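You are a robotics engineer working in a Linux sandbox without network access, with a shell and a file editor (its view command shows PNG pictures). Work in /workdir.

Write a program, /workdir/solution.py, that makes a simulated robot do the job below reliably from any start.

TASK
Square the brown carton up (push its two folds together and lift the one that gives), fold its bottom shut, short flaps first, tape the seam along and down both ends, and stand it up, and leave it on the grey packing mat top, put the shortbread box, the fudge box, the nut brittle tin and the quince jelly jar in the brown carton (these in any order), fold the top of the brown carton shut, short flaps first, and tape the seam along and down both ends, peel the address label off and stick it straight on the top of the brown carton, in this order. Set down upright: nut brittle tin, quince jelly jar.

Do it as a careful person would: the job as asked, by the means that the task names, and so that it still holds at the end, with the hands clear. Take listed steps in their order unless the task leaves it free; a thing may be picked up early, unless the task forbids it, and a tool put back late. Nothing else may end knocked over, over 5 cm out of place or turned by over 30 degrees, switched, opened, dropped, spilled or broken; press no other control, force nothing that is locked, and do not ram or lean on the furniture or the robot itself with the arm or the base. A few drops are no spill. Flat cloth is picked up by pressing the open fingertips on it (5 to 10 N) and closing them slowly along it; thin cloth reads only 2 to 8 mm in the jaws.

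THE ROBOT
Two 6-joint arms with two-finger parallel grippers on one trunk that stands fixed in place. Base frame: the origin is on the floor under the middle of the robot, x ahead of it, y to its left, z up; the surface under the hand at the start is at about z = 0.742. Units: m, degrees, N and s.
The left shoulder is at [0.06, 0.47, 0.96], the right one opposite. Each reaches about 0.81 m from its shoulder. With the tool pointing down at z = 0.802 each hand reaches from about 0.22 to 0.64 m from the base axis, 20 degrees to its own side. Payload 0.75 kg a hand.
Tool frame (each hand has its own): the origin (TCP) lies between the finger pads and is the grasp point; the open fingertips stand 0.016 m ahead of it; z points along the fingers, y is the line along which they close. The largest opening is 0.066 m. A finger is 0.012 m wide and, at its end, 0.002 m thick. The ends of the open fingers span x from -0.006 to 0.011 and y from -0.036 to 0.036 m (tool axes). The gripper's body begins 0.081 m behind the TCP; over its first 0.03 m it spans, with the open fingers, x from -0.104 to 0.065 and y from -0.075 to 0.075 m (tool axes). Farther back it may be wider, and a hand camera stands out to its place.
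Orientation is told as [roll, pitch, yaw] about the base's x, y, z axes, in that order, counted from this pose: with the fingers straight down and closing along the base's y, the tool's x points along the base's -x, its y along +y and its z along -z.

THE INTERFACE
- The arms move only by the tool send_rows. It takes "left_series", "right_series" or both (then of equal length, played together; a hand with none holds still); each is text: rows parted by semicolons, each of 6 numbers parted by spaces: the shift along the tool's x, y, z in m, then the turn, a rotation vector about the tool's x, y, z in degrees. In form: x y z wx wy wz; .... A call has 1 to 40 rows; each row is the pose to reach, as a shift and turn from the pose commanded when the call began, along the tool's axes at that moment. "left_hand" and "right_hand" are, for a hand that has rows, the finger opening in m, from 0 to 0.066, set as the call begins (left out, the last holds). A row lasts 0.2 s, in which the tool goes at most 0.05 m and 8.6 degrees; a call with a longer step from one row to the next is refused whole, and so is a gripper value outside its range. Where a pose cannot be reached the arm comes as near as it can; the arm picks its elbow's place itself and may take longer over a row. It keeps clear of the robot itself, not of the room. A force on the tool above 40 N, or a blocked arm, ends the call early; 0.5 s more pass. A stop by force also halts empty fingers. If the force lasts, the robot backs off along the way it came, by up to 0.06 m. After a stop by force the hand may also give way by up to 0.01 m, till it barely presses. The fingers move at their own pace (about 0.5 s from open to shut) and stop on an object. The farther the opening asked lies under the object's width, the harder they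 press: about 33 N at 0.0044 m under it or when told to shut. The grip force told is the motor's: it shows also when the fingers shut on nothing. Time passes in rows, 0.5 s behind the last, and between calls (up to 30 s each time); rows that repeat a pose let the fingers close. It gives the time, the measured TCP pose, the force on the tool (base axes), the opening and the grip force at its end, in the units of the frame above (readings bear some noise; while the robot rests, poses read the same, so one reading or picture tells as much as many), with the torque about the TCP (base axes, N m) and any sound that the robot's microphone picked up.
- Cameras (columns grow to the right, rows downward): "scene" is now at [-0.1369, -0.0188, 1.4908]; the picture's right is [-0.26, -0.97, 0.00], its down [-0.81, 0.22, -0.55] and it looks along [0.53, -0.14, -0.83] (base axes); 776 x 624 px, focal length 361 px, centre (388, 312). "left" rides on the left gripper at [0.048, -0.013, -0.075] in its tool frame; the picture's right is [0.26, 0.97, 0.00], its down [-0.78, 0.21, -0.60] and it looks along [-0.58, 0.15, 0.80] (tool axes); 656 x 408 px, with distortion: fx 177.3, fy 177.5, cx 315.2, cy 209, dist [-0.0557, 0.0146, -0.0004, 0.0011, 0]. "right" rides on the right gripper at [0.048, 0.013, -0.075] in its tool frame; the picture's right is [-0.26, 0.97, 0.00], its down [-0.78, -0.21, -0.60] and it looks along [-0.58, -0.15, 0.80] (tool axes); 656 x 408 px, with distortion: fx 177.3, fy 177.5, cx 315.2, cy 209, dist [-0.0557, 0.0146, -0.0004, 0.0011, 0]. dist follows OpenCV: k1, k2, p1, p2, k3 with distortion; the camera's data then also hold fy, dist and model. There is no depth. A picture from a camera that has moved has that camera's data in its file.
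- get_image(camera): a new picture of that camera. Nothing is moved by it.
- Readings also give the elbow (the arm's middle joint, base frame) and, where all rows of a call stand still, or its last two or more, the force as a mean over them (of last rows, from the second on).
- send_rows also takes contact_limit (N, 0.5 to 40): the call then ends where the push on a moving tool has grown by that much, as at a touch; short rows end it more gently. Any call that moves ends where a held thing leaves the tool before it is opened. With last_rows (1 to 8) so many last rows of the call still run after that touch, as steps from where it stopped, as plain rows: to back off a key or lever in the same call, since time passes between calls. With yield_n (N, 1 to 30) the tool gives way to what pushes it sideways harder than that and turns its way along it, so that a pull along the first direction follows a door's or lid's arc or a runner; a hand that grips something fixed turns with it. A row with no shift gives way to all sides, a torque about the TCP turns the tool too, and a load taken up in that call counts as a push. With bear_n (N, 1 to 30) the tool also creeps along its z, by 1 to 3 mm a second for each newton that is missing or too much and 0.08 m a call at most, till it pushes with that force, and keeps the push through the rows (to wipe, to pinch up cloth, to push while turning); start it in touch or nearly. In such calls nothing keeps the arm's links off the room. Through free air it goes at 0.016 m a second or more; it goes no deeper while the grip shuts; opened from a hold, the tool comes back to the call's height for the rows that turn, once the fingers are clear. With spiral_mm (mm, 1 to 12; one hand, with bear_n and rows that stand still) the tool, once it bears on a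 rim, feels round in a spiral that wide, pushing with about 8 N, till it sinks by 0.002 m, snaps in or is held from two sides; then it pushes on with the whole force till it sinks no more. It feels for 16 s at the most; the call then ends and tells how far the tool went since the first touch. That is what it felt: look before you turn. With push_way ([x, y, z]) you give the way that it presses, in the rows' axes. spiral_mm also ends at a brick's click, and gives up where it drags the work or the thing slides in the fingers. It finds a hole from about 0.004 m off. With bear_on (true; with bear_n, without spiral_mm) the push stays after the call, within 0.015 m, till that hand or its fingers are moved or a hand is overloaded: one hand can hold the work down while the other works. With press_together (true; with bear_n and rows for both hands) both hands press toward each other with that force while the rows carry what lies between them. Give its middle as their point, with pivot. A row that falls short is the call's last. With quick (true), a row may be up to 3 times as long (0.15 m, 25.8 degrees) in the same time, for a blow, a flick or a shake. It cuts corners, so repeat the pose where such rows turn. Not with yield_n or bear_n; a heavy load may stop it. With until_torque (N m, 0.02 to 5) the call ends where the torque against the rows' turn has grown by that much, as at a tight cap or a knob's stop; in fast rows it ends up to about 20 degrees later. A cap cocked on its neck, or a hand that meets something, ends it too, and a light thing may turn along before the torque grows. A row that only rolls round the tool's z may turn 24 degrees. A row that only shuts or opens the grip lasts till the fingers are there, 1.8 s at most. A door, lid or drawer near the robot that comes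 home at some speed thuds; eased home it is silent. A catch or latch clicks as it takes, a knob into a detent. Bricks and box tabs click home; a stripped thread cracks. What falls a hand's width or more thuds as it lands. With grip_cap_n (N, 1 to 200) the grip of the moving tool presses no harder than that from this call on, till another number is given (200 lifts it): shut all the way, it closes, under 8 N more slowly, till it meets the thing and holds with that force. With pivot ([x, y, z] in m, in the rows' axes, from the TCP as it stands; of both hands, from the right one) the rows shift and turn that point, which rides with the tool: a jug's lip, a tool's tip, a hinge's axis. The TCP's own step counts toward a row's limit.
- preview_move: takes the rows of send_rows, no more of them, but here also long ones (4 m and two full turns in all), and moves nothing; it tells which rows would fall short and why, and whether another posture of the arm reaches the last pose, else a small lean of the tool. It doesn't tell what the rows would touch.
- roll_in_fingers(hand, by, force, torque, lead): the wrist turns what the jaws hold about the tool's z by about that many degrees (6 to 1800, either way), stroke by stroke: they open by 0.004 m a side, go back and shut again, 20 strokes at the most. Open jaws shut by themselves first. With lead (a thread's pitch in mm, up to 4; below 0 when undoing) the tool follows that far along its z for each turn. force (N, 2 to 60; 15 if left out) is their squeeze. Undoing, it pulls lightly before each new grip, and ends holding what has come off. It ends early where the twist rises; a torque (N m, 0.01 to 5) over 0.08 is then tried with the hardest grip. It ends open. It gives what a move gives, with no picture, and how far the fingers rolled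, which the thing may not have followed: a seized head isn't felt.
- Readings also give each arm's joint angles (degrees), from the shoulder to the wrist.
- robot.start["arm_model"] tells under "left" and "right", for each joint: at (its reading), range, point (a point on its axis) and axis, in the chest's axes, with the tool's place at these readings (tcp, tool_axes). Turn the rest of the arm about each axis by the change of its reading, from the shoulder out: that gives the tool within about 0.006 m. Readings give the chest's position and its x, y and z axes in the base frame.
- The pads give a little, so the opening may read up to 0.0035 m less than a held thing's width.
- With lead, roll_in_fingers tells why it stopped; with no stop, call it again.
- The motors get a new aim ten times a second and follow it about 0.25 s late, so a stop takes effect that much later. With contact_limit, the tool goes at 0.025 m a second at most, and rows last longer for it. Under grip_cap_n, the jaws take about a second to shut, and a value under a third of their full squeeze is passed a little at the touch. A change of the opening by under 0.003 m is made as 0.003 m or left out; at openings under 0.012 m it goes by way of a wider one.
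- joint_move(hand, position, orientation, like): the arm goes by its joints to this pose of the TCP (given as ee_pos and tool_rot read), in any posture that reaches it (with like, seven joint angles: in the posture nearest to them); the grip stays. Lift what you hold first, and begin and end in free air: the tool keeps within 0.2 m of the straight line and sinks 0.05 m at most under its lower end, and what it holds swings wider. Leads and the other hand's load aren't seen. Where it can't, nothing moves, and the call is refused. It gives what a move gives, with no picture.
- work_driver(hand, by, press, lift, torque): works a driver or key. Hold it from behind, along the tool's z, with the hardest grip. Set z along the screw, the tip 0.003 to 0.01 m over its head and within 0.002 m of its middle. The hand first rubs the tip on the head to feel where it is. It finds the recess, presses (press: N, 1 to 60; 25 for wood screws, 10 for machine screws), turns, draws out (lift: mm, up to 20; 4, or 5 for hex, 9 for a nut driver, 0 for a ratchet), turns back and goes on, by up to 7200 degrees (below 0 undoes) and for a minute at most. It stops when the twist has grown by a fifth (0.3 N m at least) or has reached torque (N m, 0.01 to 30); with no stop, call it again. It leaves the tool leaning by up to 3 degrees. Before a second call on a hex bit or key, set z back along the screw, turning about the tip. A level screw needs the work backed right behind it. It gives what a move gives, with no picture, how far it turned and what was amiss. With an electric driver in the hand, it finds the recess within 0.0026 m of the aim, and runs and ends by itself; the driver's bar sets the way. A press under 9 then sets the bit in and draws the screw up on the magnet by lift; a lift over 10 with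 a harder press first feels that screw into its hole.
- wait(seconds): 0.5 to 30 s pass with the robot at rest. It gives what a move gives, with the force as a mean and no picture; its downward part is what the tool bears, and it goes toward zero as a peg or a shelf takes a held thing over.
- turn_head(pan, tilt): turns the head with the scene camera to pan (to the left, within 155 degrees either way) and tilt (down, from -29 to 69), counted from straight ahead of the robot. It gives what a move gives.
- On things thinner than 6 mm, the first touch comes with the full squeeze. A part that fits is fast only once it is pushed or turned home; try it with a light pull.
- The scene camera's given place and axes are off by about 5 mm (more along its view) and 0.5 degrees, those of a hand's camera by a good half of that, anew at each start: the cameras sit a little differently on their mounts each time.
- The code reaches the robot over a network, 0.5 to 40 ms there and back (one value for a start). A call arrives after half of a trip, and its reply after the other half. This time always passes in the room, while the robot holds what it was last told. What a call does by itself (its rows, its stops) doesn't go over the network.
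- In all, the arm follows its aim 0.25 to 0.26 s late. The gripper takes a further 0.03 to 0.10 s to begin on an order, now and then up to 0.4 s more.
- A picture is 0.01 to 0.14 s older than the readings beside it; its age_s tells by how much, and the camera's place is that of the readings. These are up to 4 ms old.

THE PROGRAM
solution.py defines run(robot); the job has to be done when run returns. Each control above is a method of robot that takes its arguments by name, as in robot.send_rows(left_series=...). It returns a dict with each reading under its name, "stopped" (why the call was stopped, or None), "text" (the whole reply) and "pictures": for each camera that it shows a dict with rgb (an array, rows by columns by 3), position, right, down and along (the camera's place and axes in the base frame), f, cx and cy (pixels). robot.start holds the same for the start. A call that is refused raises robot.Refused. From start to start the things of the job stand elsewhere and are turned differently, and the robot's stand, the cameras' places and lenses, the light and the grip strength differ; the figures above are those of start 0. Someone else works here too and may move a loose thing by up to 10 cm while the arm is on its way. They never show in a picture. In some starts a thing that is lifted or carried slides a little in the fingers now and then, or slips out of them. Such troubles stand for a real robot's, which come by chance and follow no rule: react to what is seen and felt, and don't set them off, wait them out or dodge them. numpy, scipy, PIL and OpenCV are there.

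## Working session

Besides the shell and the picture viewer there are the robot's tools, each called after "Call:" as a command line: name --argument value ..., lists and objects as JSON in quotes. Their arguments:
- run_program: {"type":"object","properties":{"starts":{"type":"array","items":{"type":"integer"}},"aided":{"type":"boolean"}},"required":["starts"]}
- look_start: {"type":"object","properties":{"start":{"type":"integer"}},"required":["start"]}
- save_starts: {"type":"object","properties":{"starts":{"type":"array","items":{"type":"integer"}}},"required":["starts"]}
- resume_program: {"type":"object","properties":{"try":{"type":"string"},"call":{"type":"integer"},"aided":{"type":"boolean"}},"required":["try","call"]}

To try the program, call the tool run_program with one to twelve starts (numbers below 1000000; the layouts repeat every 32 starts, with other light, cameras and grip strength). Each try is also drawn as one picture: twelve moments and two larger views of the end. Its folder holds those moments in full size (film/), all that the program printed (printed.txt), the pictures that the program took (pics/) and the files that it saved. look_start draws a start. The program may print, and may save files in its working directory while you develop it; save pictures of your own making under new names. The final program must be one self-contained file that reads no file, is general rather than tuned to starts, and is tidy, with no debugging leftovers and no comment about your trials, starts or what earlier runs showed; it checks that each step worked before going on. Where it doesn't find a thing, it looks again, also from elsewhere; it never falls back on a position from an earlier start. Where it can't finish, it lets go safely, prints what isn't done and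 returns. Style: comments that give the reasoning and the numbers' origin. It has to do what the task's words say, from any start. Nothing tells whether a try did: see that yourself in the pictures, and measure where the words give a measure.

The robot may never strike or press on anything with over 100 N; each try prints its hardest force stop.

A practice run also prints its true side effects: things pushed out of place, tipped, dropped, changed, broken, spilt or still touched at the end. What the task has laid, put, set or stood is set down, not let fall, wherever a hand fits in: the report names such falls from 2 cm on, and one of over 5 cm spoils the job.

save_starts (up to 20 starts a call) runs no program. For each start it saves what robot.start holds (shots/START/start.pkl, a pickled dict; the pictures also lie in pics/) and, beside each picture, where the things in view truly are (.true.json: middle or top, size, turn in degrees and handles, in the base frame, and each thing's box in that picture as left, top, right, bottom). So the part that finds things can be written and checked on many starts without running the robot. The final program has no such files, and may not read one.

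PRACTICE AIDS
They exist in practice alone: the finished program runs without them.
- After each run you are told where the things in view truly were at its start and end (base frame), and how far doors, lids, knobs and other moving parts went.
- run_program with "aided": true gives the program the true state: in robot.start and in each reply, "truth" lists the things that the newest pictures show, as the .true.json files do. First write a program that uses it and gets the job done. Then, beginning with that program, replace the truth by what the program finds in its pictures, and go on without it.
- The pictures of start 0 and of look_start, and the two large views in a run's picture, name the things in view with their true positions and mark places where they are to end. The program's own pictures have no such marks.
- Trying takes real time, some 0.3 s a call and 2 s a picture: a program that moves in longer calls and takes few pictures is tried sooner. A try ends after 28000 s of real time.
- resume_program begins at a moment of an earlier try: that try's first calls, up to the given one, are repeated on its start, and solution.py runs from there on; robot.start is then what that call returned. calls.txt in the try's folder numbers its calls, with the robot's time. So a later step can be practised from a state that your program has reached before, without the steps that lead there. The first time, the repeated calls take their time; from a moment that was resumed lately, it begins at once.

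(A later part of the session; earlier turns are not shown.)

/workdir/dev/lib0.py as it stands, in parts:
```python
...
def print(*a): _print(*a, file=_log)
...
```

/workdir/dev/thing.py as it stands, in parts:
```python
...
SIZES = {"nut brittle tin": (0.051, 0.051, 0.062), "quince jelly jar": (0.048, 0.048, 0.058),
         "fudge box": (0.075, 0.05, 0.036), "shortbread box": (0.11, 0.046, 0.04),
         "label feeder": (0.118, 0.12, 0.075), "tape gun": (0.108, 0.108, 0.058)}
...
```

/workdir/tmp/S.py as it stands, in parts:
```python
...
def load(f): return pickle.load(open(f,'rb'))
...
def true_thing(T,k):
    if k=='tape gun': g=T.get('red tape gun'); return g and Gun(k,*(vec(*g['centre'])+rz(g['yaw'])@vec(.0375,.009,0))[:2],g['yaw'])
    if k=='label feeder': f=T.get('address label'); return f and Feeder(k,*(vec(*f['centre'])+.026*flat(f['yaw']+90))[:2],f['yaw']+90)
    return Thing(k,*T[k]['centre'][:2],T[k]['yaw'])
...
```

```bash
cd /workdir && df -h . | tail -1; du -sh runs; ls runs/067_start1 | head -20; ls runs/067_start1/pics | head -12; head -5 runs/067_start1/calls.txt | cut -c1-200; ls runs/066_start4 | head -40; cat tmp/S.py; cat dev/e28.py dev/e27.py
```

```text
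/dev/vda        252G  4.3G   77G   6% /
2.1G	runs
cal.pkl
calls.txt
film
film.png
hover_left.pkl
hover_left.png
hover_right.pkl
hover_right.png
log.txt
pics
printed.txt
scene.pkl
scene.png
scene2.pkl
scene2.png
solution.py
state.pkl
traces.pkl
000_left.json
000_left.png
000_right.json
000_right.png
000_scene.json
000_scene.png
008_scene.json
008_scene.png
011_left.json
011_left.png
015_left.json
015_left.png
1 1.1 s turn_head
2 1.9 s joint_move
3 2.6 s joint_move
4 4.4 s joint_move
5 6.0 s joint_move
away.pkl
away.png
away_l.pkl
away_l.png
back.pkl
back.png
back_l.pkl
back_l.png
calls.txt
dab-30.pkl
dab-30.png
dab-30_l.pkl
dab-30_l.png
dab0.pkl
dab0.png
dab0_l.pkl
dab0_l.png
dab30.pkl
dab30.png
dab30_l.pkl
dab30_l.png
end.pkl
end.png
end_l.pkl
end_l.png
film
film.png
lay0.pkl
lay0.png
lay0_l.pkl
lay0_l.png
lay1.pkl
lay1.png
lay1_l.pkl
lay1_l.png
lay2.pkl
lay2.png
lay2_l.pkl
lay2_l.png
lay3.pkl
import sys, pickle, glob, json, time
for f in ('base','carton','see'): exec(open('/workdir/dev/%s.py'%f).read())
np.set_printoptions(precision=2, suppress=True, linewidth=200)
def note(*a): pass
def load(f): return pickle.load(open(f,'rb'))
def shot(n):
    S=load(f'/workdir/shots/{n}/start.pkl'); f=glob.glob(f'/workdir/shots/{n}/pics/*scene*.true.json')[0]
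    return S,{t['name']:t for t in json.load(open(f))['things']}
def read_pose(now,h): return vec(*now[h+'_ee_pos']),from_rpy(now[h+'_tool_rot'])
def joints(now,h): return np.delete(now[h+'_joint angles'],2)
def scene_view(pic,now):
    v=View(pic)
    for h in HANDS: v.hide(arm_solids(h,read_pose(now,h),joints(now,h),now[h+'_opening']),2)
    return v
exec(open('/workdir/dev/find.py').read())
_d=open('/workdir/dev/dbg.py').read(); exec(_d[_d.index("SIDES = "):_d.index("def true_carton")]); TRUTH={}
def mat_of(n): return vec(*shot(n%32)[1]['grey packing mat top']['top'][:2],0)
def true_view(pic,now,mat):
    """scene view whose pose is fitted to the true mat"""
    v=scene_view(pic,now); tr=register(v,mat_edges(*mat))
    if tr is None: return v
    sp=vec(.005,.005,.008,.5,.5,.5)
    by=sp*least_squares(lambda u: np.r_[misfit(v,mat_edges(*mat)[0],nudged(v.told,u*sp),tr)/0.6,u],np.zeros(6)).x
    v.pose=nudged(v.told,by); return v
def draw(v,items,name,crop=(300,150,580,420),sc=3):
    im=cv2.resize(np.uint8(v.rgb[:,:,::-1].clip(0,255)),None,fx=sc,fy=sc,interpolation=cv2.INTER_CUBIC)
    for pts,col in items:
        for u in (v.project(pts)+0.5)*sc: cv2.circle(im,(int(u[0]),int(u[1])),1,col,-1)
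    cv2.imwrite(name,im[crop[1]*sc:crop[3]*sc,crop[0]*sc:crop[2]*sc])
def cerr(c,t):
    t=like(t,c); return np.r_[(c.centre-t.centre)*1000, turn_between(t.R,c.R)@t.R[2], c.skew-t.skew, (c.flaps-t.flaps)[:4]]
exec(open('/workdir/dev/thing.py').read())
def scenes():
    for n in (1,7,8,10,12,14,16,23,29,31,34,37):
        p,T,now=load('runs/067_start%d/scene.pkl'%n); yield '67_%d'%n,true_view(p,now,mat_of(n)),mat_of(n),{**shot(n%32)[1],**T}
    for n in range(32):
        S,T=shot(n); yield 's%d'%n,true_view(S['pictures']['scene'],S,mat_of(n)),mat_of(n),T
def true_thing(T,k):
    if k=='tape gun': g=T.get('red tape gun'); return g and Gun(k,*(vec(*g['centre'])+rz(g['yaw'])@vec(.0375,.009,0))[:2],g['yaw'])
    if k=='label feeder': f=T.get('address label'); return f and Feeder(k,*(vec(*f['centre'])+.026*flat(f['yaw']+90))[:2],f['yaw']+90)
    return Thing(k,*T[k]['centre'][:2],T[k]['yaw'])
def hand_view(run,name,hand,n):
    p,T,now=load('runs/%s/%s.pkl'%(run,name)); mat,sc,err=load('runs/%s/cal.pkl'%run); a=Arm(hand); a.error=err[hand][:9].copy(); a.error[6:8]-=mat[:2]-mat_of(n)[:2]
    v=View(p); q=joints(now,hand); v.pose=nudged(a.truly(v.told,q),err[hand][9:]); v.hide(finger_solids(a.truly(read_pose(now,hand),q),now[hand+'_opening']),3); return v,T


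look = true_carton
def see(b, tag):
    if FAKE: return
    snap(b, tag + '_l', 'left'); snap(b, tag); x = TRUTH['address label']
    log('#%d' % b.robot.n, tag, 'stale' * (x['n'] != TRUTH['n']), x['centre'], x['size'], x['yaw'], x['tilt'], x['foot_top_z'], 'tip', b.where('left', fingertip()).round(3), (b.lag('left') * 1000).round(), b.force('left').round(), b.opening('left'))
def run(robot):
    b = setup(robot, False); m = (0.46, -0.16); ob = [true_feeder(), post(m[0] + 0.05, m[1] - 0.29, 0.055, 0.80)]
    try:
        c = b.mem['c']; x = static()['address label']
        stick_label(b, c, b.mem['side'], ob); park(b, *HANDS); see(b, 'end'); show(b)
    except Stuck as e: log('STUCK', e)


look = true_carton
def see(b, tag):
    if FAKE: return
    snap(b, tag + '_l', 'left'); snap(b, tag); x = TRUTH['address label']
    log('#%d' % b.robot.n, tag, 'stale' * (x['n'] != TRUTH['n']), x['centre'], x['size'], x['yaw'], x['tilt'], x['foot_top_z'], 'tip', b.where('left', fingertip()).round(3), (b.lag('left') * 1000).round(), b.force('left').round(), b.opening('left'))
def run(robot):
    b = setup(robot, False); m = (0.46, -0.16); ob = [true_feeder(), post(m[0] + 0.05, m[1] - 0.29, 0.055, 0.80)]
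    try:
        c = b.mem['c']; x = static()['address label']
        side = peel_label(b, vec(*x['centre']), x['yaw'] + 90, [c, *ob]); b.mem['side'] = side; mark(b, 'N1')
        p = b.goal('left')[0] + vec(-0.05, -0.05, 0)
        for tilt in (70, 20):
            b.move('left', (p, edgewise(-27, tilt, side))); b.wait(2); see(b, 'hang%d' % tilt)
        log([k for k in TRUTH if 'label' in k])
    except Stuck as e: log('STUCK', e)
```

```bash
cd /workdir && cat > tmp/lay2.py <<'E'
exec(open('/workdir/tmp/S.py').read())
for n in range(32):
    T={t['name']:t for f in sorted(glob.glob('/workdir/shots/%d/pics/*.true.json'%n)) for t in json.load(open(f))['things']}
    m=T['grey packing mat top']['top']; o=[]
    for k in list(SIZES):
        try: t=true_thing(T,k)
        except Exception as e: t=None
        if t is not None: o.append('%s %3.0f %3.0f %4.0f'%(k[:3],100*t.foot[0],100*t.foot[1],t.yaw))
    print('%2d mat %.0f %3.0f |'%(n,100*m[0],100*m[1]),' | '.join(o))
E
python3 tmp/lay2.py
```

```text
 0 mat 41 -16 | nut  41   7  165 | qui  45  23 -153 | fud  30  10    4 | sho  32  21  125 | lab  56  15    0
 1 mat 51 -21 | nut  52   5  -85 | qui  32  -3   73 | fud  42   8   -5 | sho  51  16   -5 | lab  67  15   -3 | tap  60 -54   15
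 2 mat 46 -16 | nut  45  10    3 | qui  48  21 -100 | fud  35  11 -158 | sho  35  22 -160 | lab  62  13  -22
 3 mat 46 -11 | nut  42  13 -161 | qui  48  27  -54 | fud  32  16   25 | sho  38  25   -2 | lab  61  20    0
 4 mat 46 -16 | nut  49  12 -117 | qui  49  24  -96 | fud  31  11   94 | sho  42  22  -85 | lab  61  15    0
 5 mat 41 -21 | nut  45   5  -94 | qui  45  12   65 | fud  30   6    0 | sho  32  17   -1 | lab  65   9    2
 6 mat 46 -16 | nut  43  11 -116 | qui  44  20   -2 | fud  34  14  -78 | sho  34  22   -4 | lab  59  17  -30
 7 mat 46 -16 | nut  46  10 -107 | qui  47  21 -131 | fud  32  10  132 | sho  35  21  159 | lab  62  18   14
 8 mat 46 -21 | nut  65 -12  168 | qui  48  14 -102 | fud  33   3   79 | sho  35  14  -36 | lab  60   9  -25
 9 mat 46 -16 | nut  49  12 -175 | qui  50  21  135 | fud  39  11    2 | sho  39  22  -14 | lab  69  13   18
10 mat 41 -26 | nut  43   0  180 | qui  43  10 -176 | fud  33   1  -28 | sho  31  13    4 | lab  58   4   -5
11 mat 41 -21 | nut  47   8 -167 | qui  45  18  -62 | fud  30   5   10 | sho  31  15  -89 | lab  63  12   26
12 mat 46 -16 | nut  45  10  -30 | qui  54  18  -13 | fud  35  11    3 | sho  38  19   -3 | lab  67  14    0
13 mat 41 -21 | nut  60  -7   38 | qui  47   7  -98 | fud  33   4   -1 | sho  35  15  164 | lab  61  12    8
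14 mat 41  -6 | nut  40  20  -90 | qui  44  30  -90 | fud  28  20   89 | sho  32  30   -2 | lab  56  25    0
15 mat 46 -26 | nut  42   0 -136 | qui  48  10  -84 | fud  31  -1   87 | sho  36   8   -4 | lab  59   3   -4
16 mat 51 -16 | nut  56   8 -173 | qui  52  17 -105 | fud  39   7  177 | sho  38  19  -84 | lab  69  17   -8
17 mat 46 -16 | nut  53  13 -114 | qui  50  22   17 | fud  33   8    0 | sho  39  18   66 | lab  70  13  -21
18 mat 51 -21 | nut  48   6  -71 | qui  53  14  -74 | fud  39   6   44 | sho  41  18  162 | lab  69  13   -1 | tap  54 -52   11
19 mat 46 -16 | nut  50  12   51 | qui  52  21  -24 | fud  38  10  106 | sho  35  22   33 | lab  68  14  -26
20 mat 46 -21 | nut  50  10  -38 | qui  50  18  -84 | fud  34   3  106 | sho  35  15  -57 | lab  64  11    3
21 mat 46 -21 | nut  51   6   17 | qui  46  15  172 | fud  32   4   24 | sho  36  15  -49 | lab  66   8  -32
22 mat 46 -16 | nut  47  10   12 | qui  50  18 -110 | fud  34  12  151 | sho  38  22   13 | lab  64  17   14
23 mat 51  -6 | nut  52  22    6 | qui  56  33 -101 | fud  38  24  139 | sho  44  34  176 | lab  68  24   13
24 mat 46 -26 | nut  48   3   -5 | qui  40  10 -101 | fud  34  -3 -153 | sho  31  12 -103 | lab  61   3  -26
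25 mat 46 -16 | nut  48  10  -19 | qui  48  20  -90 | fud  34  10  146 | sho  38  21  134 | lab  61  15    0
26 mat 46 -11 | nut  62   7    6 | qui  51  30  175 | fud  45  15  -69 | sho  32  22   80 | lab  61  20    0 | tap  52 -40    5
27 mat 46 -16 | nut  45  10   98 | qui  51  22  -61 | fud  32  11   -6 | sho  36  20   11 | lab  62  15   -2
28 mat 46 -11 | nut  46  15  137 | qui  49  25  -95 | fud  36  15   -1 | sho  36  25  -18 | lab  62  21  -34
29 mat 46 -26 | nut  64  -7   95 | qui  40   7    9 | fud  36  -2  -86 | sho  31  10  103 | lab  59   8  -33
30 mat 46 -26 | nut  45   0  158 | qui  48  12 -124 | fud  34  -1 -140 | sho  38  10   -2 | lab  61   5    0 | tap  52 -55    5
31 mat 51 -11 | nut  50  16 -112 | qui  52  25   25 | fud  37  15   43 | sho  39  28  -22 | lab  66  19   10
```

```bash
cd /workdir && cat old/e26.py tmp/faces.py; cat old/e20.py; grep -n "rip\|snap" runs/064_start4/log.txt | head -30; tail -30 runs/066_start4/log.txt | cut -c1-220
```

```text
look = true_carton
K = [0]
def see_hold(b, gun, station):
    top, t = gun.top, gun.seam; left = np.cross(t, EZ); tool_now = b.pose('right'); K[0] += 1
    g = true_gun(b, placed(tool_now, relative(gun.hold, (np.zeros(3), np.eye(3)))), 's%02d' % K[0]); h = relative(g, tool_now)
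    if not FAKE: snap(b, 'g%02d' % K[0], 'right'); pickle.dump((g, h), open('h%02d.pkl' % K[0], 'wb'))
    r = g[0] + g[1] @ ROLLER - top; arm = b.arm['right']
    log('#%d want %.3f %.3f F%s got s%.3f y%.3f z%.3f rake %.0f lean %.0f skew %.0f' % (b.robot.n, *station[:2], station[3:], r @ t, r @ left, r[2], math.degrees(math.atan2(-g[1][2, 0], -g[1][:, 0] @ t)), math.degrees(g[1][2, 2]), math.degrees(g[1][:, 2] @ t)), (1000 * (relative(h, (ROLLER, np.eye(3)))[0] - relative(GUN_HOLD, (ROLLER, np.eye(3)))[0])).round(), b.force('right').round(), '' if FAKE else true_box().centre.round(3)); return h
def peer(b, point, facing, obstacles):
    CAM = {'left': (vec(0.048, -0.013, -0.075), vec(-0.58, 0.15, 0.80)), 'right': (vec(0.048, 0.013, -0.075), vec(-0.58, -0.15, 0.80))}
    for hand in ('right', 'left'):
        def look_at_it(side, rise, far, az, tilt, roll):
            R = aim(heading(point - SHOULDER[hand]) + az, tilt, roll)
            return [put(point + far * (flat(heading(facing) + side) * cos(rise) + EZ * sin(rise)), R, CAM[hand][0])]
        def sees(o):
            p, R = look_at_it(*o)[0]; d = unit(R.T @ (point - p) - CAM[hand][0]); return d @ CAM[hand][1] > cos(35) and d[0] < -0.6 and p[2] > 0.86
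        try: o, q = choose(hand, look_at_it, filter(sees, product((0, 25, -25, 50, -50), (45, 55), (0.19, 0.23), (0, 45, -45, 90, -90), (10, 30, 50), range(-150, 180, 30))), obstacles, 8, 3)
        except Stuck: continue
        b.jump(hand, *look_at_it(*o)[0], like=q); b.grip(hand, 0.066); return hand
def run(robot):
    b = setup(robot, False); m = (0.46, -0.16); ob = [true_feeder(), post(m[0] + 0.05, m[1] - 0.29, 0.055, 0.80)]
    try:
        c = b.mem['c']; gun = TapeGun(c, b.mem['hold']); top, t = lid(c); left = np.cross(t, EZ)
        parts = tape_stations(36); gun.hold = see_hold(b, gun, parts[0][0])
        for part in parts[:3]: log('rips', gun.roll(b, part))
        b.move('left', raised(b.goal('left'), 0.03), step=0.01); b.shift('left', 0.09 * left + 0.03 * EZ)
        log('rips', gun.roll(b, parts[3]))
        R = aim(heading(t) + 120, 55, 180 if b.goal('left')[1][2, 0] > 0 else 0); route = [put(top + y * left + z * EZ, R, fingertip()) for y, z in ((0.09, 0.05), (0.055, 0.02), (0.055, 0))]
        b.move('left', *route[:2], jaws=0.0); b.move('left', route[2], pushing(route[2], -14 * EZ), step=0.005); show(b, 'pressed')
        log('rips', gun.roll(b, parts[4]))
        b.move('right', *[gun.pose_for(*st)[0] for st in parts[5]]); b.shift('right', -0.12 * left)
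        b.move('left', route[1], route[0]); lay_gun(b, *b.mem['gun']); park(b, *HANDS); snap(b, 'M'); c = look(b, c); show(b, 'M')
        h = peer(b, top - 0.114 * t - 0.03 * EZ, -t, [c, *ob]); snap(b, 'far', h); park(b, h); b.mem['c'] = c; mark(b, 'M')
    except Stuck as e: log('STUCK', e)
"""faces.py run name... : rectified lid and end walls (dev), using the run's calibration"""
import sys; sys.argv0=sys.argv[:]
exec(open('/workdir/tmp/S.py').read())
import os; os.chdir('/tmp'); exec(open('/workdir/dev/dbg.py').read()); os.chdir('/workdir')
def calview(f, n):
    pic,T,now=load(f); mat,cam,err=load('/workdir/runs/043_start%d/cal.pkl'%n); os.environ['FAKE']=str(n)
    off=np.r_[mat[:2]-true_mat()[:2],0]; v=View(pic)
    if pic.get('dist') is None or len(pic['rgb'])>500: p,R=nudged(v.told,cam); v.pose=(p-off,R)
    else:
        h=min(HANDS,key=lambda h:np.linalg.norm(vec(*now[h+'_ee_pos'])-v.told[0])); a=Arm(h); a.error=err[h][:9]-np.r_[np.zeros(6),off]
        v.pose=nudged(a.truly(v.told,joints(now,h)),err[h][9:])
    return v,T,now
if __name__=='__main__':
    rows=[]
    for f in sys.argv[1:]:
        v,T,now=calview(f,int(f.split('start')[1].split('/')[0])%32)
        g=T['brown carton']; x=true_box(T); c=x or on_end(*g['centre'][:2],g['yaw']); yaw=wrap(c.yaw,180); t=-flat(yaw); l=flat(yaw+90); top=c.centre+0.053*EZ
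        s,y=np.meshgrid(np.arange(-0.234,0.234,0.0005),np.arange(-0.09,0.09,0.0005))
        P=top+s.clip(-.114,.114)[...,None]*t+y[...,None]*l-np.maximum(abs(s)-.114,0)[...,None]*EZ
        im=sample(v.rgb,v.project(P)).astype(np.uint8)[...,::-1].copy()
        for k in (-.22,-.114,.114,.22): cv2.line(im,(int((k+.234)*2000),0),(int((k+.234)*2000),30),(0,0,255),1)
        for k in np.arange(-.19,.2,.019): cv2.line(im,(int((k+.234)*2000),350),(int((k+.234)*2000),360),(255,0,0),1)
        cv2.putText(im,f[-25:]+'  far <- -> near',(5,50),0,.5,(0,255,255)); rows.append(im)
    cv2.imwrite('tmp/m.png',np.vstack(rows))


look = true_carton
def run(robot):
    b = setup(robot, False); m = (0.46, -0.16); posts = true_posts(m)
    try:
        c = look(b, b.mem['c']); show(b, 'I2')
        c = spread(b, c, (1, 3), posts); park(b, *HANDS); c = look(b, c); show(b, 'J1')
        c = spread(b, c, (0, 2), posts); park(b, *HANDS); snap(b, 'J2'); c = look(b, c); show(b, 'J2'); b.mem['c'] = c; mark(b, 'J')
    except Stuck as e: log('STUCK', e)
5:rips 0
6:TEXT 10 heard: rip
10:TEXT 19 heard: rip
12:TEXT 22 heard: rip
14:TEXT 25 heard: rip
18:rips 4
21:TEXT 40 heard: rip
23:TEXT 43 heard: rip
25:TEXT 46 heard: rip
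27:rips 3
28:TEXT 51 heard: rip
30:TEXT 54 heard: rip, rip
32:TEXT 57 heard: rip
34:TEXT 60 heard: rip
36:TEXT 63 heard: rip
38:rips 6
46:TEXT 86 heard: rip
48:TEXT 89 heard: snap, rip
50:rips 1
51:TEXT 92 heard: snap
resumed /workdir/runs/065_start4/mark_N1.pkl 0.2 [ 0.0008 -0.0003  0.0028  0.      0.      0.0002]
l lay_the_label room 25 (68,) [  68   37   87 -108   42   35] 
r rub_the_label room 27 (0, 25, 0) [ 36  29  71  13  58 -32] 
#6 over  [0.463, -0.082, 0.927] [0.076, 0.114, 0.0] -117.0 30 [0.902, 0.952] tip [ 0.428 -0.065  0.948] [ 0.  0. -0.] [-0.  1.  1.] 0.0
#9 lay0  [0.463, -0.081, 0.876] [0.076, 0.114, 0.0] -117.0 30 [0.851, 0.901] tip [ 0.428 -0.064  0.896] [-0.  1. -1.] [-1. -0.  2.] 0.0
#12 lay1  [0.462, -0.079, 0.868] [0.076, 0.114, 0.0] -117.0 26 [0.846, 0.891] tip [ 0.425 -0.062  0.886] [ 1.  1. -2.] [-0. -1.  1.] 0.0
#15 lay2  [0.46, -0.079, 0.863] [0.076, 0.114, 0.0] -117.0 19 [0.846, 0.881] tip [ 0.421 -0.06   0.875] [ 1.  1. -1.] [0. 0. 1.] 0.0
#18 lay3  [0.458, -0.078, 0.857] [0.076, 0.114, 0.0] -117.0 11 [0.846, 0.868] tip [ 0.419 -0.059  0.862] [ 0.  1. -2.] [-1.  2.  2.] 0.0
#21 lay4  [0.458, -0.081, 0.853] [0.076, 0.114, 0.0] -117.0 0 [0.846, 0.86] tip [ 0.417 -0.062  0.854] [-0. -2.  4.] [-4.  8.  4.] 0.0
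#26 dab-30  [0.458, -0.081, 0.853] [0.076, 0.114, 0.0] -117.0 0 [0.846, 0.86] tip [ 0.418 -0.062  0.854] [ 0. -2.  4.] [-3.  5.  3.] 0.0
#30 open  [0.458, -0.081, 0.851] [0.076, 0.114, 0.0] -117.0 0 [0.846, 0.855] tip [ 0.418 -0.062  0.853] [ 0. -2.  3.] [-2.  2.  2.] 0.0081
#33 back  [0.457, -0.08, 0.846] [0.076, 0.114, 0.0] -117.0 0 [0.846, 0.847] tip [ 0.386 -0.043  0.865] [1. 0. 0.] [ 3. -4. -4.] 0.0081
#36 away  [0.457, -0.08, 0.846] [0.076, 0.114, 0.0] -117.0 0 [0.846, 0.847] tip [ 0.368 -0.035  0.953] [-0. -0.  0.] [ 2. -5. -2.] 0.0081
#40 dab0  [0.457, -0.08, 0.846] [0.076, 0.114, 0.0] -117.0 0 [0.846, 0.847] tip [ 0.368 -0.034  0.953] [-0.  1.  0.] [ 3. -5. -3.] 0.0081
#45 dab30  [0.457, -0.08, 0.846] [0.076, 0.114, 0.0] -117.0 0 [0.846, 0.847] tip [ 0.368 -0.034  0.953] [-0.  1.  1.] [ 1. -5. -2.] 0.0081
#51 end  [0.457, -0.081, 0.846] [0.076, 0.114, 0.0] -117.0 0 [0.846, 0.847] tip [0.302 0.329 1.059] [ 2. -1. -5.] [ 4. -3.  1.] 0.0081
#51  c[ 0.444 -0.108  0.794] yaw153 zt180 sk89 f90,90,90,90,90,90,90,90 | l e[ 2 -1 -5] F[ 4 -3  1] w8 r e[ 2  2 -4] F[4 1 3] w40
```

```bash
cd /workdir && cat old/e19.py; grep -v "^TEXT" runs/055_start4/log.txt | cut -c1-200 | tail -30; cat old/e21.py old/e23.py old/e24.py | cut -c1-260
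```

```text
def run(robot):
    b = setup(robot); m = vec(*TRUTH['grey packing mat top']['top'])
    park(b, *HANDS); snap(b, 'scene')
    rng = np.random.default_rng(1); CAM = {'left': vec(-0.58, 0.15, 0.80), 'right': vec(-0.58, -0.15, 0.80)}
    for hand in HANDS:
        b.grip(hand, 0.066); poses = []
        while len(poses) < 22:
            p = vec(rng.uniform(0.28, 0.55), m[1] + rng.uniform(-0.25, 0.35), rng.uniform(0.90, 1.05))
            R = aim(heading(p - SHOULDER[hand]) + rng.uniform(-70, 70), rng.uniform(0, 75), rng.uniform(-180, 180))
            cam = p + R @ vec(0.048, 0, -0.075)
            if unit(m - cam) @ (R @ CAM[hand]) < cos(35): continue
            room, q = rate_route(hand, [(p, R)], [lambda P: P[:, 2] - 0.86, lambda P: m[0] + 0.22 - P[:, 0]])
            if room > 8 and abs(q[4]) > 12: poses.append((p, R, q))
        k = 0
        while poses:
            p, R, q = poses.pop(int(np.argmin([np.abs(x[2] - b.arm[hand].q).max() for x in poses])))
            try: b.jump(hand, p, R, like=q)
            except Stuck as e: log(e); continue
            b.wait(0.5); snap(b, '%s%02d' % (hand, k), hand)
            if k % 4 == 0: snap(b, 's_%s%02d' % (hand, k))
            k += 1
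        park(b, hand)
#21 over c[ 0.431 -0.13   0.87 ] yaw-28 zt89 sk89 f91,104,91,100,1,0,0,0 | l e[2 0 0] F[-5 12  1] w40 r e[1 1 0] F[-6 -6  2] w40
#22 down c[ 0.433 -0.13   0.86 ] yaw5 zt88 sk89 f91,104,91,100,1,0,0,0 | l e[3 0 2] F[-1  8  1] w40 r e[1 1 0] F[-6 -6  3] w40
#24 free c[ 0.426 -0.13   0.855] yaw86 zt90 sk89 f91,104,91,100,1,0,0,0 | l e[2 1 1] F[ 2 -1 -4] w40 r e[-1 -1  0] F[ 0  0 -3] w40
#28 I1 c[ 0.426 -0.13   0.855] yaw86 zt90 sk89 f91,104,91,100,1,0,0,0 | l e[ 2 -1 -5] F[ 2 -2  1] w40 r e[-1  0 -8] F[ 0 -1 -4] w40
MARK I1 call 376
r carry_the_carton room 14 (3, 0, 1) [ 89  24 109 -84  96  43] 
#31 astride c[ 0.426 -0.131  0.855] yaw84 zt90 sk89 f91,104,91,100,1,1,0,0 | l e[ 1 -1 -6] F[ 2 -2  0] w40 r e[1 0 2] F[ 1  4 -3] w50
#32 grip c[ 0.424 -0.13   0.856] yaw131 zt91 sk89 f91,104,91,100,1,1,0,0 | l e[ 1 -1 -6] F[ 2 -2  0] w40 r e[0 0 2] F[0 1 0] w2
#33 over c[ 0.443 -0.141  0.801] yaw159 zt179 sk89 f90,104,91,99,1,1,0,-5 | l e[ 1  0 -6] F[2 0 0] w40 r e[ 0 -1 -1] F[-11  -5  -3] w2
#34 down c[ 0.442 -0.139  0.795] yaw159 zt180 sk89 f90,104,91,99,1,1,0,-0 | l e[ 1  0 -6] F[ 1 -1  0] w40 r e[ 0  0 -1] F[13  7  0] w2
#35 let go c[ 0.442 -0.139  0.794] yaw159 zt180 sk89 f90,104,91,99,1,1,0,0 | l e[ 1  0 -6] F[2 0 0] w40 r e[ 0 -1 -2] F[ 8  4 -2] w40
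#36 away c[ 0.443 -0.139  0.794] yaw159 zt180 sk89 f90,104,91,99,1,1,0,0 | l e[ 1  0 -6] F[ 2 -1  1] w40 r e[ 0  0 -2] F[-8 -5 -1] w40
#39 I2 c[ 0.443 -0.139  0.794] yaw159 zt180 sk89 f90,104,91,99,1,1,0,0 | l e[ 0  0 -5] F[2 0 0] w40 r e[ 1  0 -3] F[3 1 3] w40
MARK I2 call 387
l spread_a_flap room 21 (25, 0, 0) [62 49 30  1 75 -2] 
r spread_a_flap room 15 (15, 0, 0) [33 29 64 -1 72  2] 
#43 inside c[ 0.442 -0.139  0.794] yaw159 zt180 sk89 f90,104,91,99,1,-1,0,0 | l e[ 0  0 -1] F[ 2 -2  3] w0 r e[ 0  0 -1] F[1 1 2] w0
#44 follow c[ 0.437 -0.136  0.794] yaw158 zt180 sk89 f90,104,91,99,1,-7,0,-7 | l e[6 2 0] F[  7 -11   0] w0 r e[-3  4 -1] F[-10  -4   0] w0
#45 follow c[ 0.438 -0.135  0.794] yaw159 zt180 sk89 f90,104,91,99,1,-16,0,-15 | l e[8 3 3] F[  8 -10   0] w0 r e[-6  8 -2] F[-10  -3   0] w0
#46 follow c[ 0.448 -0.14   0.794] yaw159 zt180 sk89 f90,104,91,99,1,-37,0,-20 | l e[ 4  2 -3] F[  9 -10  -1] w0 r e[-3  6  1] F[-13  -4   0] w0
#47 follow c[ 0.448 -0.14   0.794] yaw159 zt180 sk89 f90,104,91,99,1,-47,0,-38 | l e[ 0 -1  5] F[ 8 -8  2] w0 r e[0 3 2] F[-12  -2   1] w0
#48 follow c[ 0.454 -0.144  0.794] yaw158 zt180 sk89 f90,104,91,99,1,-65,0,-51 | l e[-9 -4  2] F[ 4 -8  1] w0 r e[ 5 -3  3] F[-3  0  4] w0
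#49 follow c[ 0.477 -0.153  0.823] yaw157 zt163 sk89 f90,104,91,99,1,-29,0,-26 | l e[-7 -1 -2] F[0 3 0] w0 r e[  6 -13  -1] F[-6 -2  2] w0
#50 follow c[ 0.481 -0.156  0.828] yaw158 zt160 sk89 f90,104,91,99,1,-29,0,-24 | l e[-3  0 -6] F[0 0 3] w0 r e[ 2 -5  0] F[-4 -2  3] w0
#51 follow c[ 0.489 -0.16   0.834] yaw158 zt155 sk89 f91,104,91,99,1,-29,0,-23 | l e[ 0  1 -1] F[-1  0  2] w0 r e[ 0 -1 -1] F[2 1 3] w0
#52 follow c[ 0.487 -0.163  0.829] yaw161 zt159 sk89 f91,104,91,99,1,-29,0,-23 | l e[1 0 0] F[-2  7  0] w0 r e[-1  1  0] F[-10  -6   2] w0
#53 free c[ 0.497 -0.162  0.794] yaw159 zt180 sk89 f91,104,91,98,1,-29,0,-22 | l e[0 0 0] F[ 2 -2 -2] w0 r e[-1  0 -2] F[-10  -5  -3] w0
#57 J1 c[ 0.497 -0.162  0.794] yaw159 zt180 sk89 f90,104,91,98,1,-29,0,-22 | l e[ 2 -1 -5] F[ 3 -3  1] w0 r e[ 1  1 -3] F[3 1 2] w0
l spread_a_flap room -180 None None 
STUCK the left hand has no way to spread a flap


look = true_carton
def true_things(b, old=None):
    if FAKE and old: return old
    FAKE or b.picture('scene')
    return [Thing(k, *TRUTH[k]['centre'][:2], TRUTH[k]['yaw'], TRUTH[k]['centre'][2] - SIZES[k][2] / 2) for k in ([t.name for t in old] if old is not None else list(SIZES)[:4])]
def run(robot):
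    b = setup(robot, False); m = (0.46, -0.16); ob = [true_feeder(), post(m[0] + 0.05, m[1] - 0.29, 0.055, 0.80)]
    try:
        c = look(b, b.mem['c']); show(b, 'J'); loose = true_things(b); packed = []
        if c.centre[1] > -0.2: c = carry_by_flap(b, c, range(4), c.but(centre=(0.45, -0.245, c.centre[2]), R=rz(-15 if abs(c.yaw) < 90 else 165)), ob + loose, lift=0); park(b, 'right'); c = look(b, c); show(b, 'slid')
        while loose:
            (hand, th, to, route, q), done = plan_packing(c, loose, packed, m, ob); SHOW[:] = [th.name]; log(hand, th.name, th.foot, to.foot, to.yaw)
            move_thing(b, hand, th, to, route, q); park(b, hand); i = loose.index(th)
            if done: loose.pop(i); packed.append(to)
            else: loose[i] = to
            loose = true_things(b, loose) if loose else []; c = look(b, c); show(b, 'after')
        snap(b, 'K'); SHOW[:] = list(SIZES)[:4]; show(b, 'K'); b.mem['c'] = c; mark(b, 'K')
    except Stuck as e: log('STUCK', e)


look = true_carton
def run(robot):
    b = setup(robot, False); m = (0.46, -0.16); ob = [true_feeder(), post(m[0] + 0.05, m[1] - 0.29, 0.055, 0.80)]
    try:
        c = look(b, b.mem['c']); show(b, 'L1')
        c = slide(b, c, 0.44, -0.10, -25, ob, (0, 2)); show(b, 'turned'); b.mem['c'] = c; mark(b, 'L2')
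        c = fold_over_short_flaps(b, c, ob); park(b, *HANDS); c = look(b, c); show(b, 'L3'); b.mem['c'] = c; mark(b, 'L3')
    except Stuck as e: log('STUCK', e)


look = true_carton
def gun_now():
    g = TRUTH['red tape gun']; return vec(*g['centre']) + rz(g['yaw']) @ vec(0.0305, 0.009, 0), g['yaw']
def run(robot):
    b = setup(robot, False); m = (0.46, -0.16); ob = [true_feeder(), post(m[0] + 0.05, m[1] - 0.29, 0.055, 0.80)]
    try:
        c = look(b, b.mem['c']); show(b, 'L2')
        c = fold_over_short_flaps(b, c, ob); park(b, 'right'); c = look(b, c); show(b, 'L3'); snap(b, 'L3'); gun = gun_now()
        take_gun(b, *gun); b.mem.update(c=c, gun=gun)
        top, t = lid(c); left = np.cross(t, EZ); hold = [GUN_HOLD]
        def measure(name=None):
            tool_now = b.pose('right'); g = true_gun(b, placed(tool_now, relative(hold[0], (np.zeros(3), np.eye(3)))), name); h = relative(g, tool_now)
            r = g[0] + g[1] @ ROLLER - top; log('#%d s%.3f y%.3f z%.4f rake %.0f lean %.1f skew %.1f' % (b.robot.n, r @ t, r @ left, r[2], math.degrees(math.atan2(-g[1][2, 0], -g[1][:, 0] @ t)), math.degrees(g[1][2, 2]), math.degrees(g[1][:, 2] @ t)), 'roller 
        def tape(): return sum(tape_route(c, hold[0], 36), [])
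        _, q = choose('right', tape, [()], [c])
        b.jump('right', *tape()[0][:2], like=q); b.move('right', tape()[0]); b.settle('right'); hold[0] = measure('ready'); snap(b, 'ready_r', 'right'); b.mem['hold'] = hold[0]; mark(b, 'ready')
        parts = tape_route(c, hold[0], 36)
        def go(ws):
            for w in ws: b.move('right', w, step=0.006, swing=3); measure()
        b.move('right', *parts[0]); b.settle('right'); measure()
        go(parts[1])
        b.move('left', raised(b.goal('left'), 0.03), step=0.01); b.shift('left', 0.09 * left + 0.03 * EZ)
        go(parts[2])
        R = aim(heading(t) + 120, 55, 180 if b.goal('left')[1][2, 0] > 0 else 0); route = [put(top + y * left + z * EZ, R, fingertip()) for y, z in ((0.09, 0.05), (0.055, 0.02), (0.055, 0))]
        b.move('left', *route[:2], jaws=0.0); b.move('left', route[2], pushing(route[2], -14 * EZ), step=0.005); show(b, 'pressed')
        go(parts[3])
        b.move('right', *parts[4]); b.shift('right', -0.12 * left); measure()
        b.move('left', route[1], route[0]); lay_gun(b, *gun); park(b, *HANDS); snap(b, 'M'); c = look(b, c); show(b, 'M'); b.mem['c'] = c; mark(b, 'M')
    except Stuck as e: log('STUCK', e)
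```

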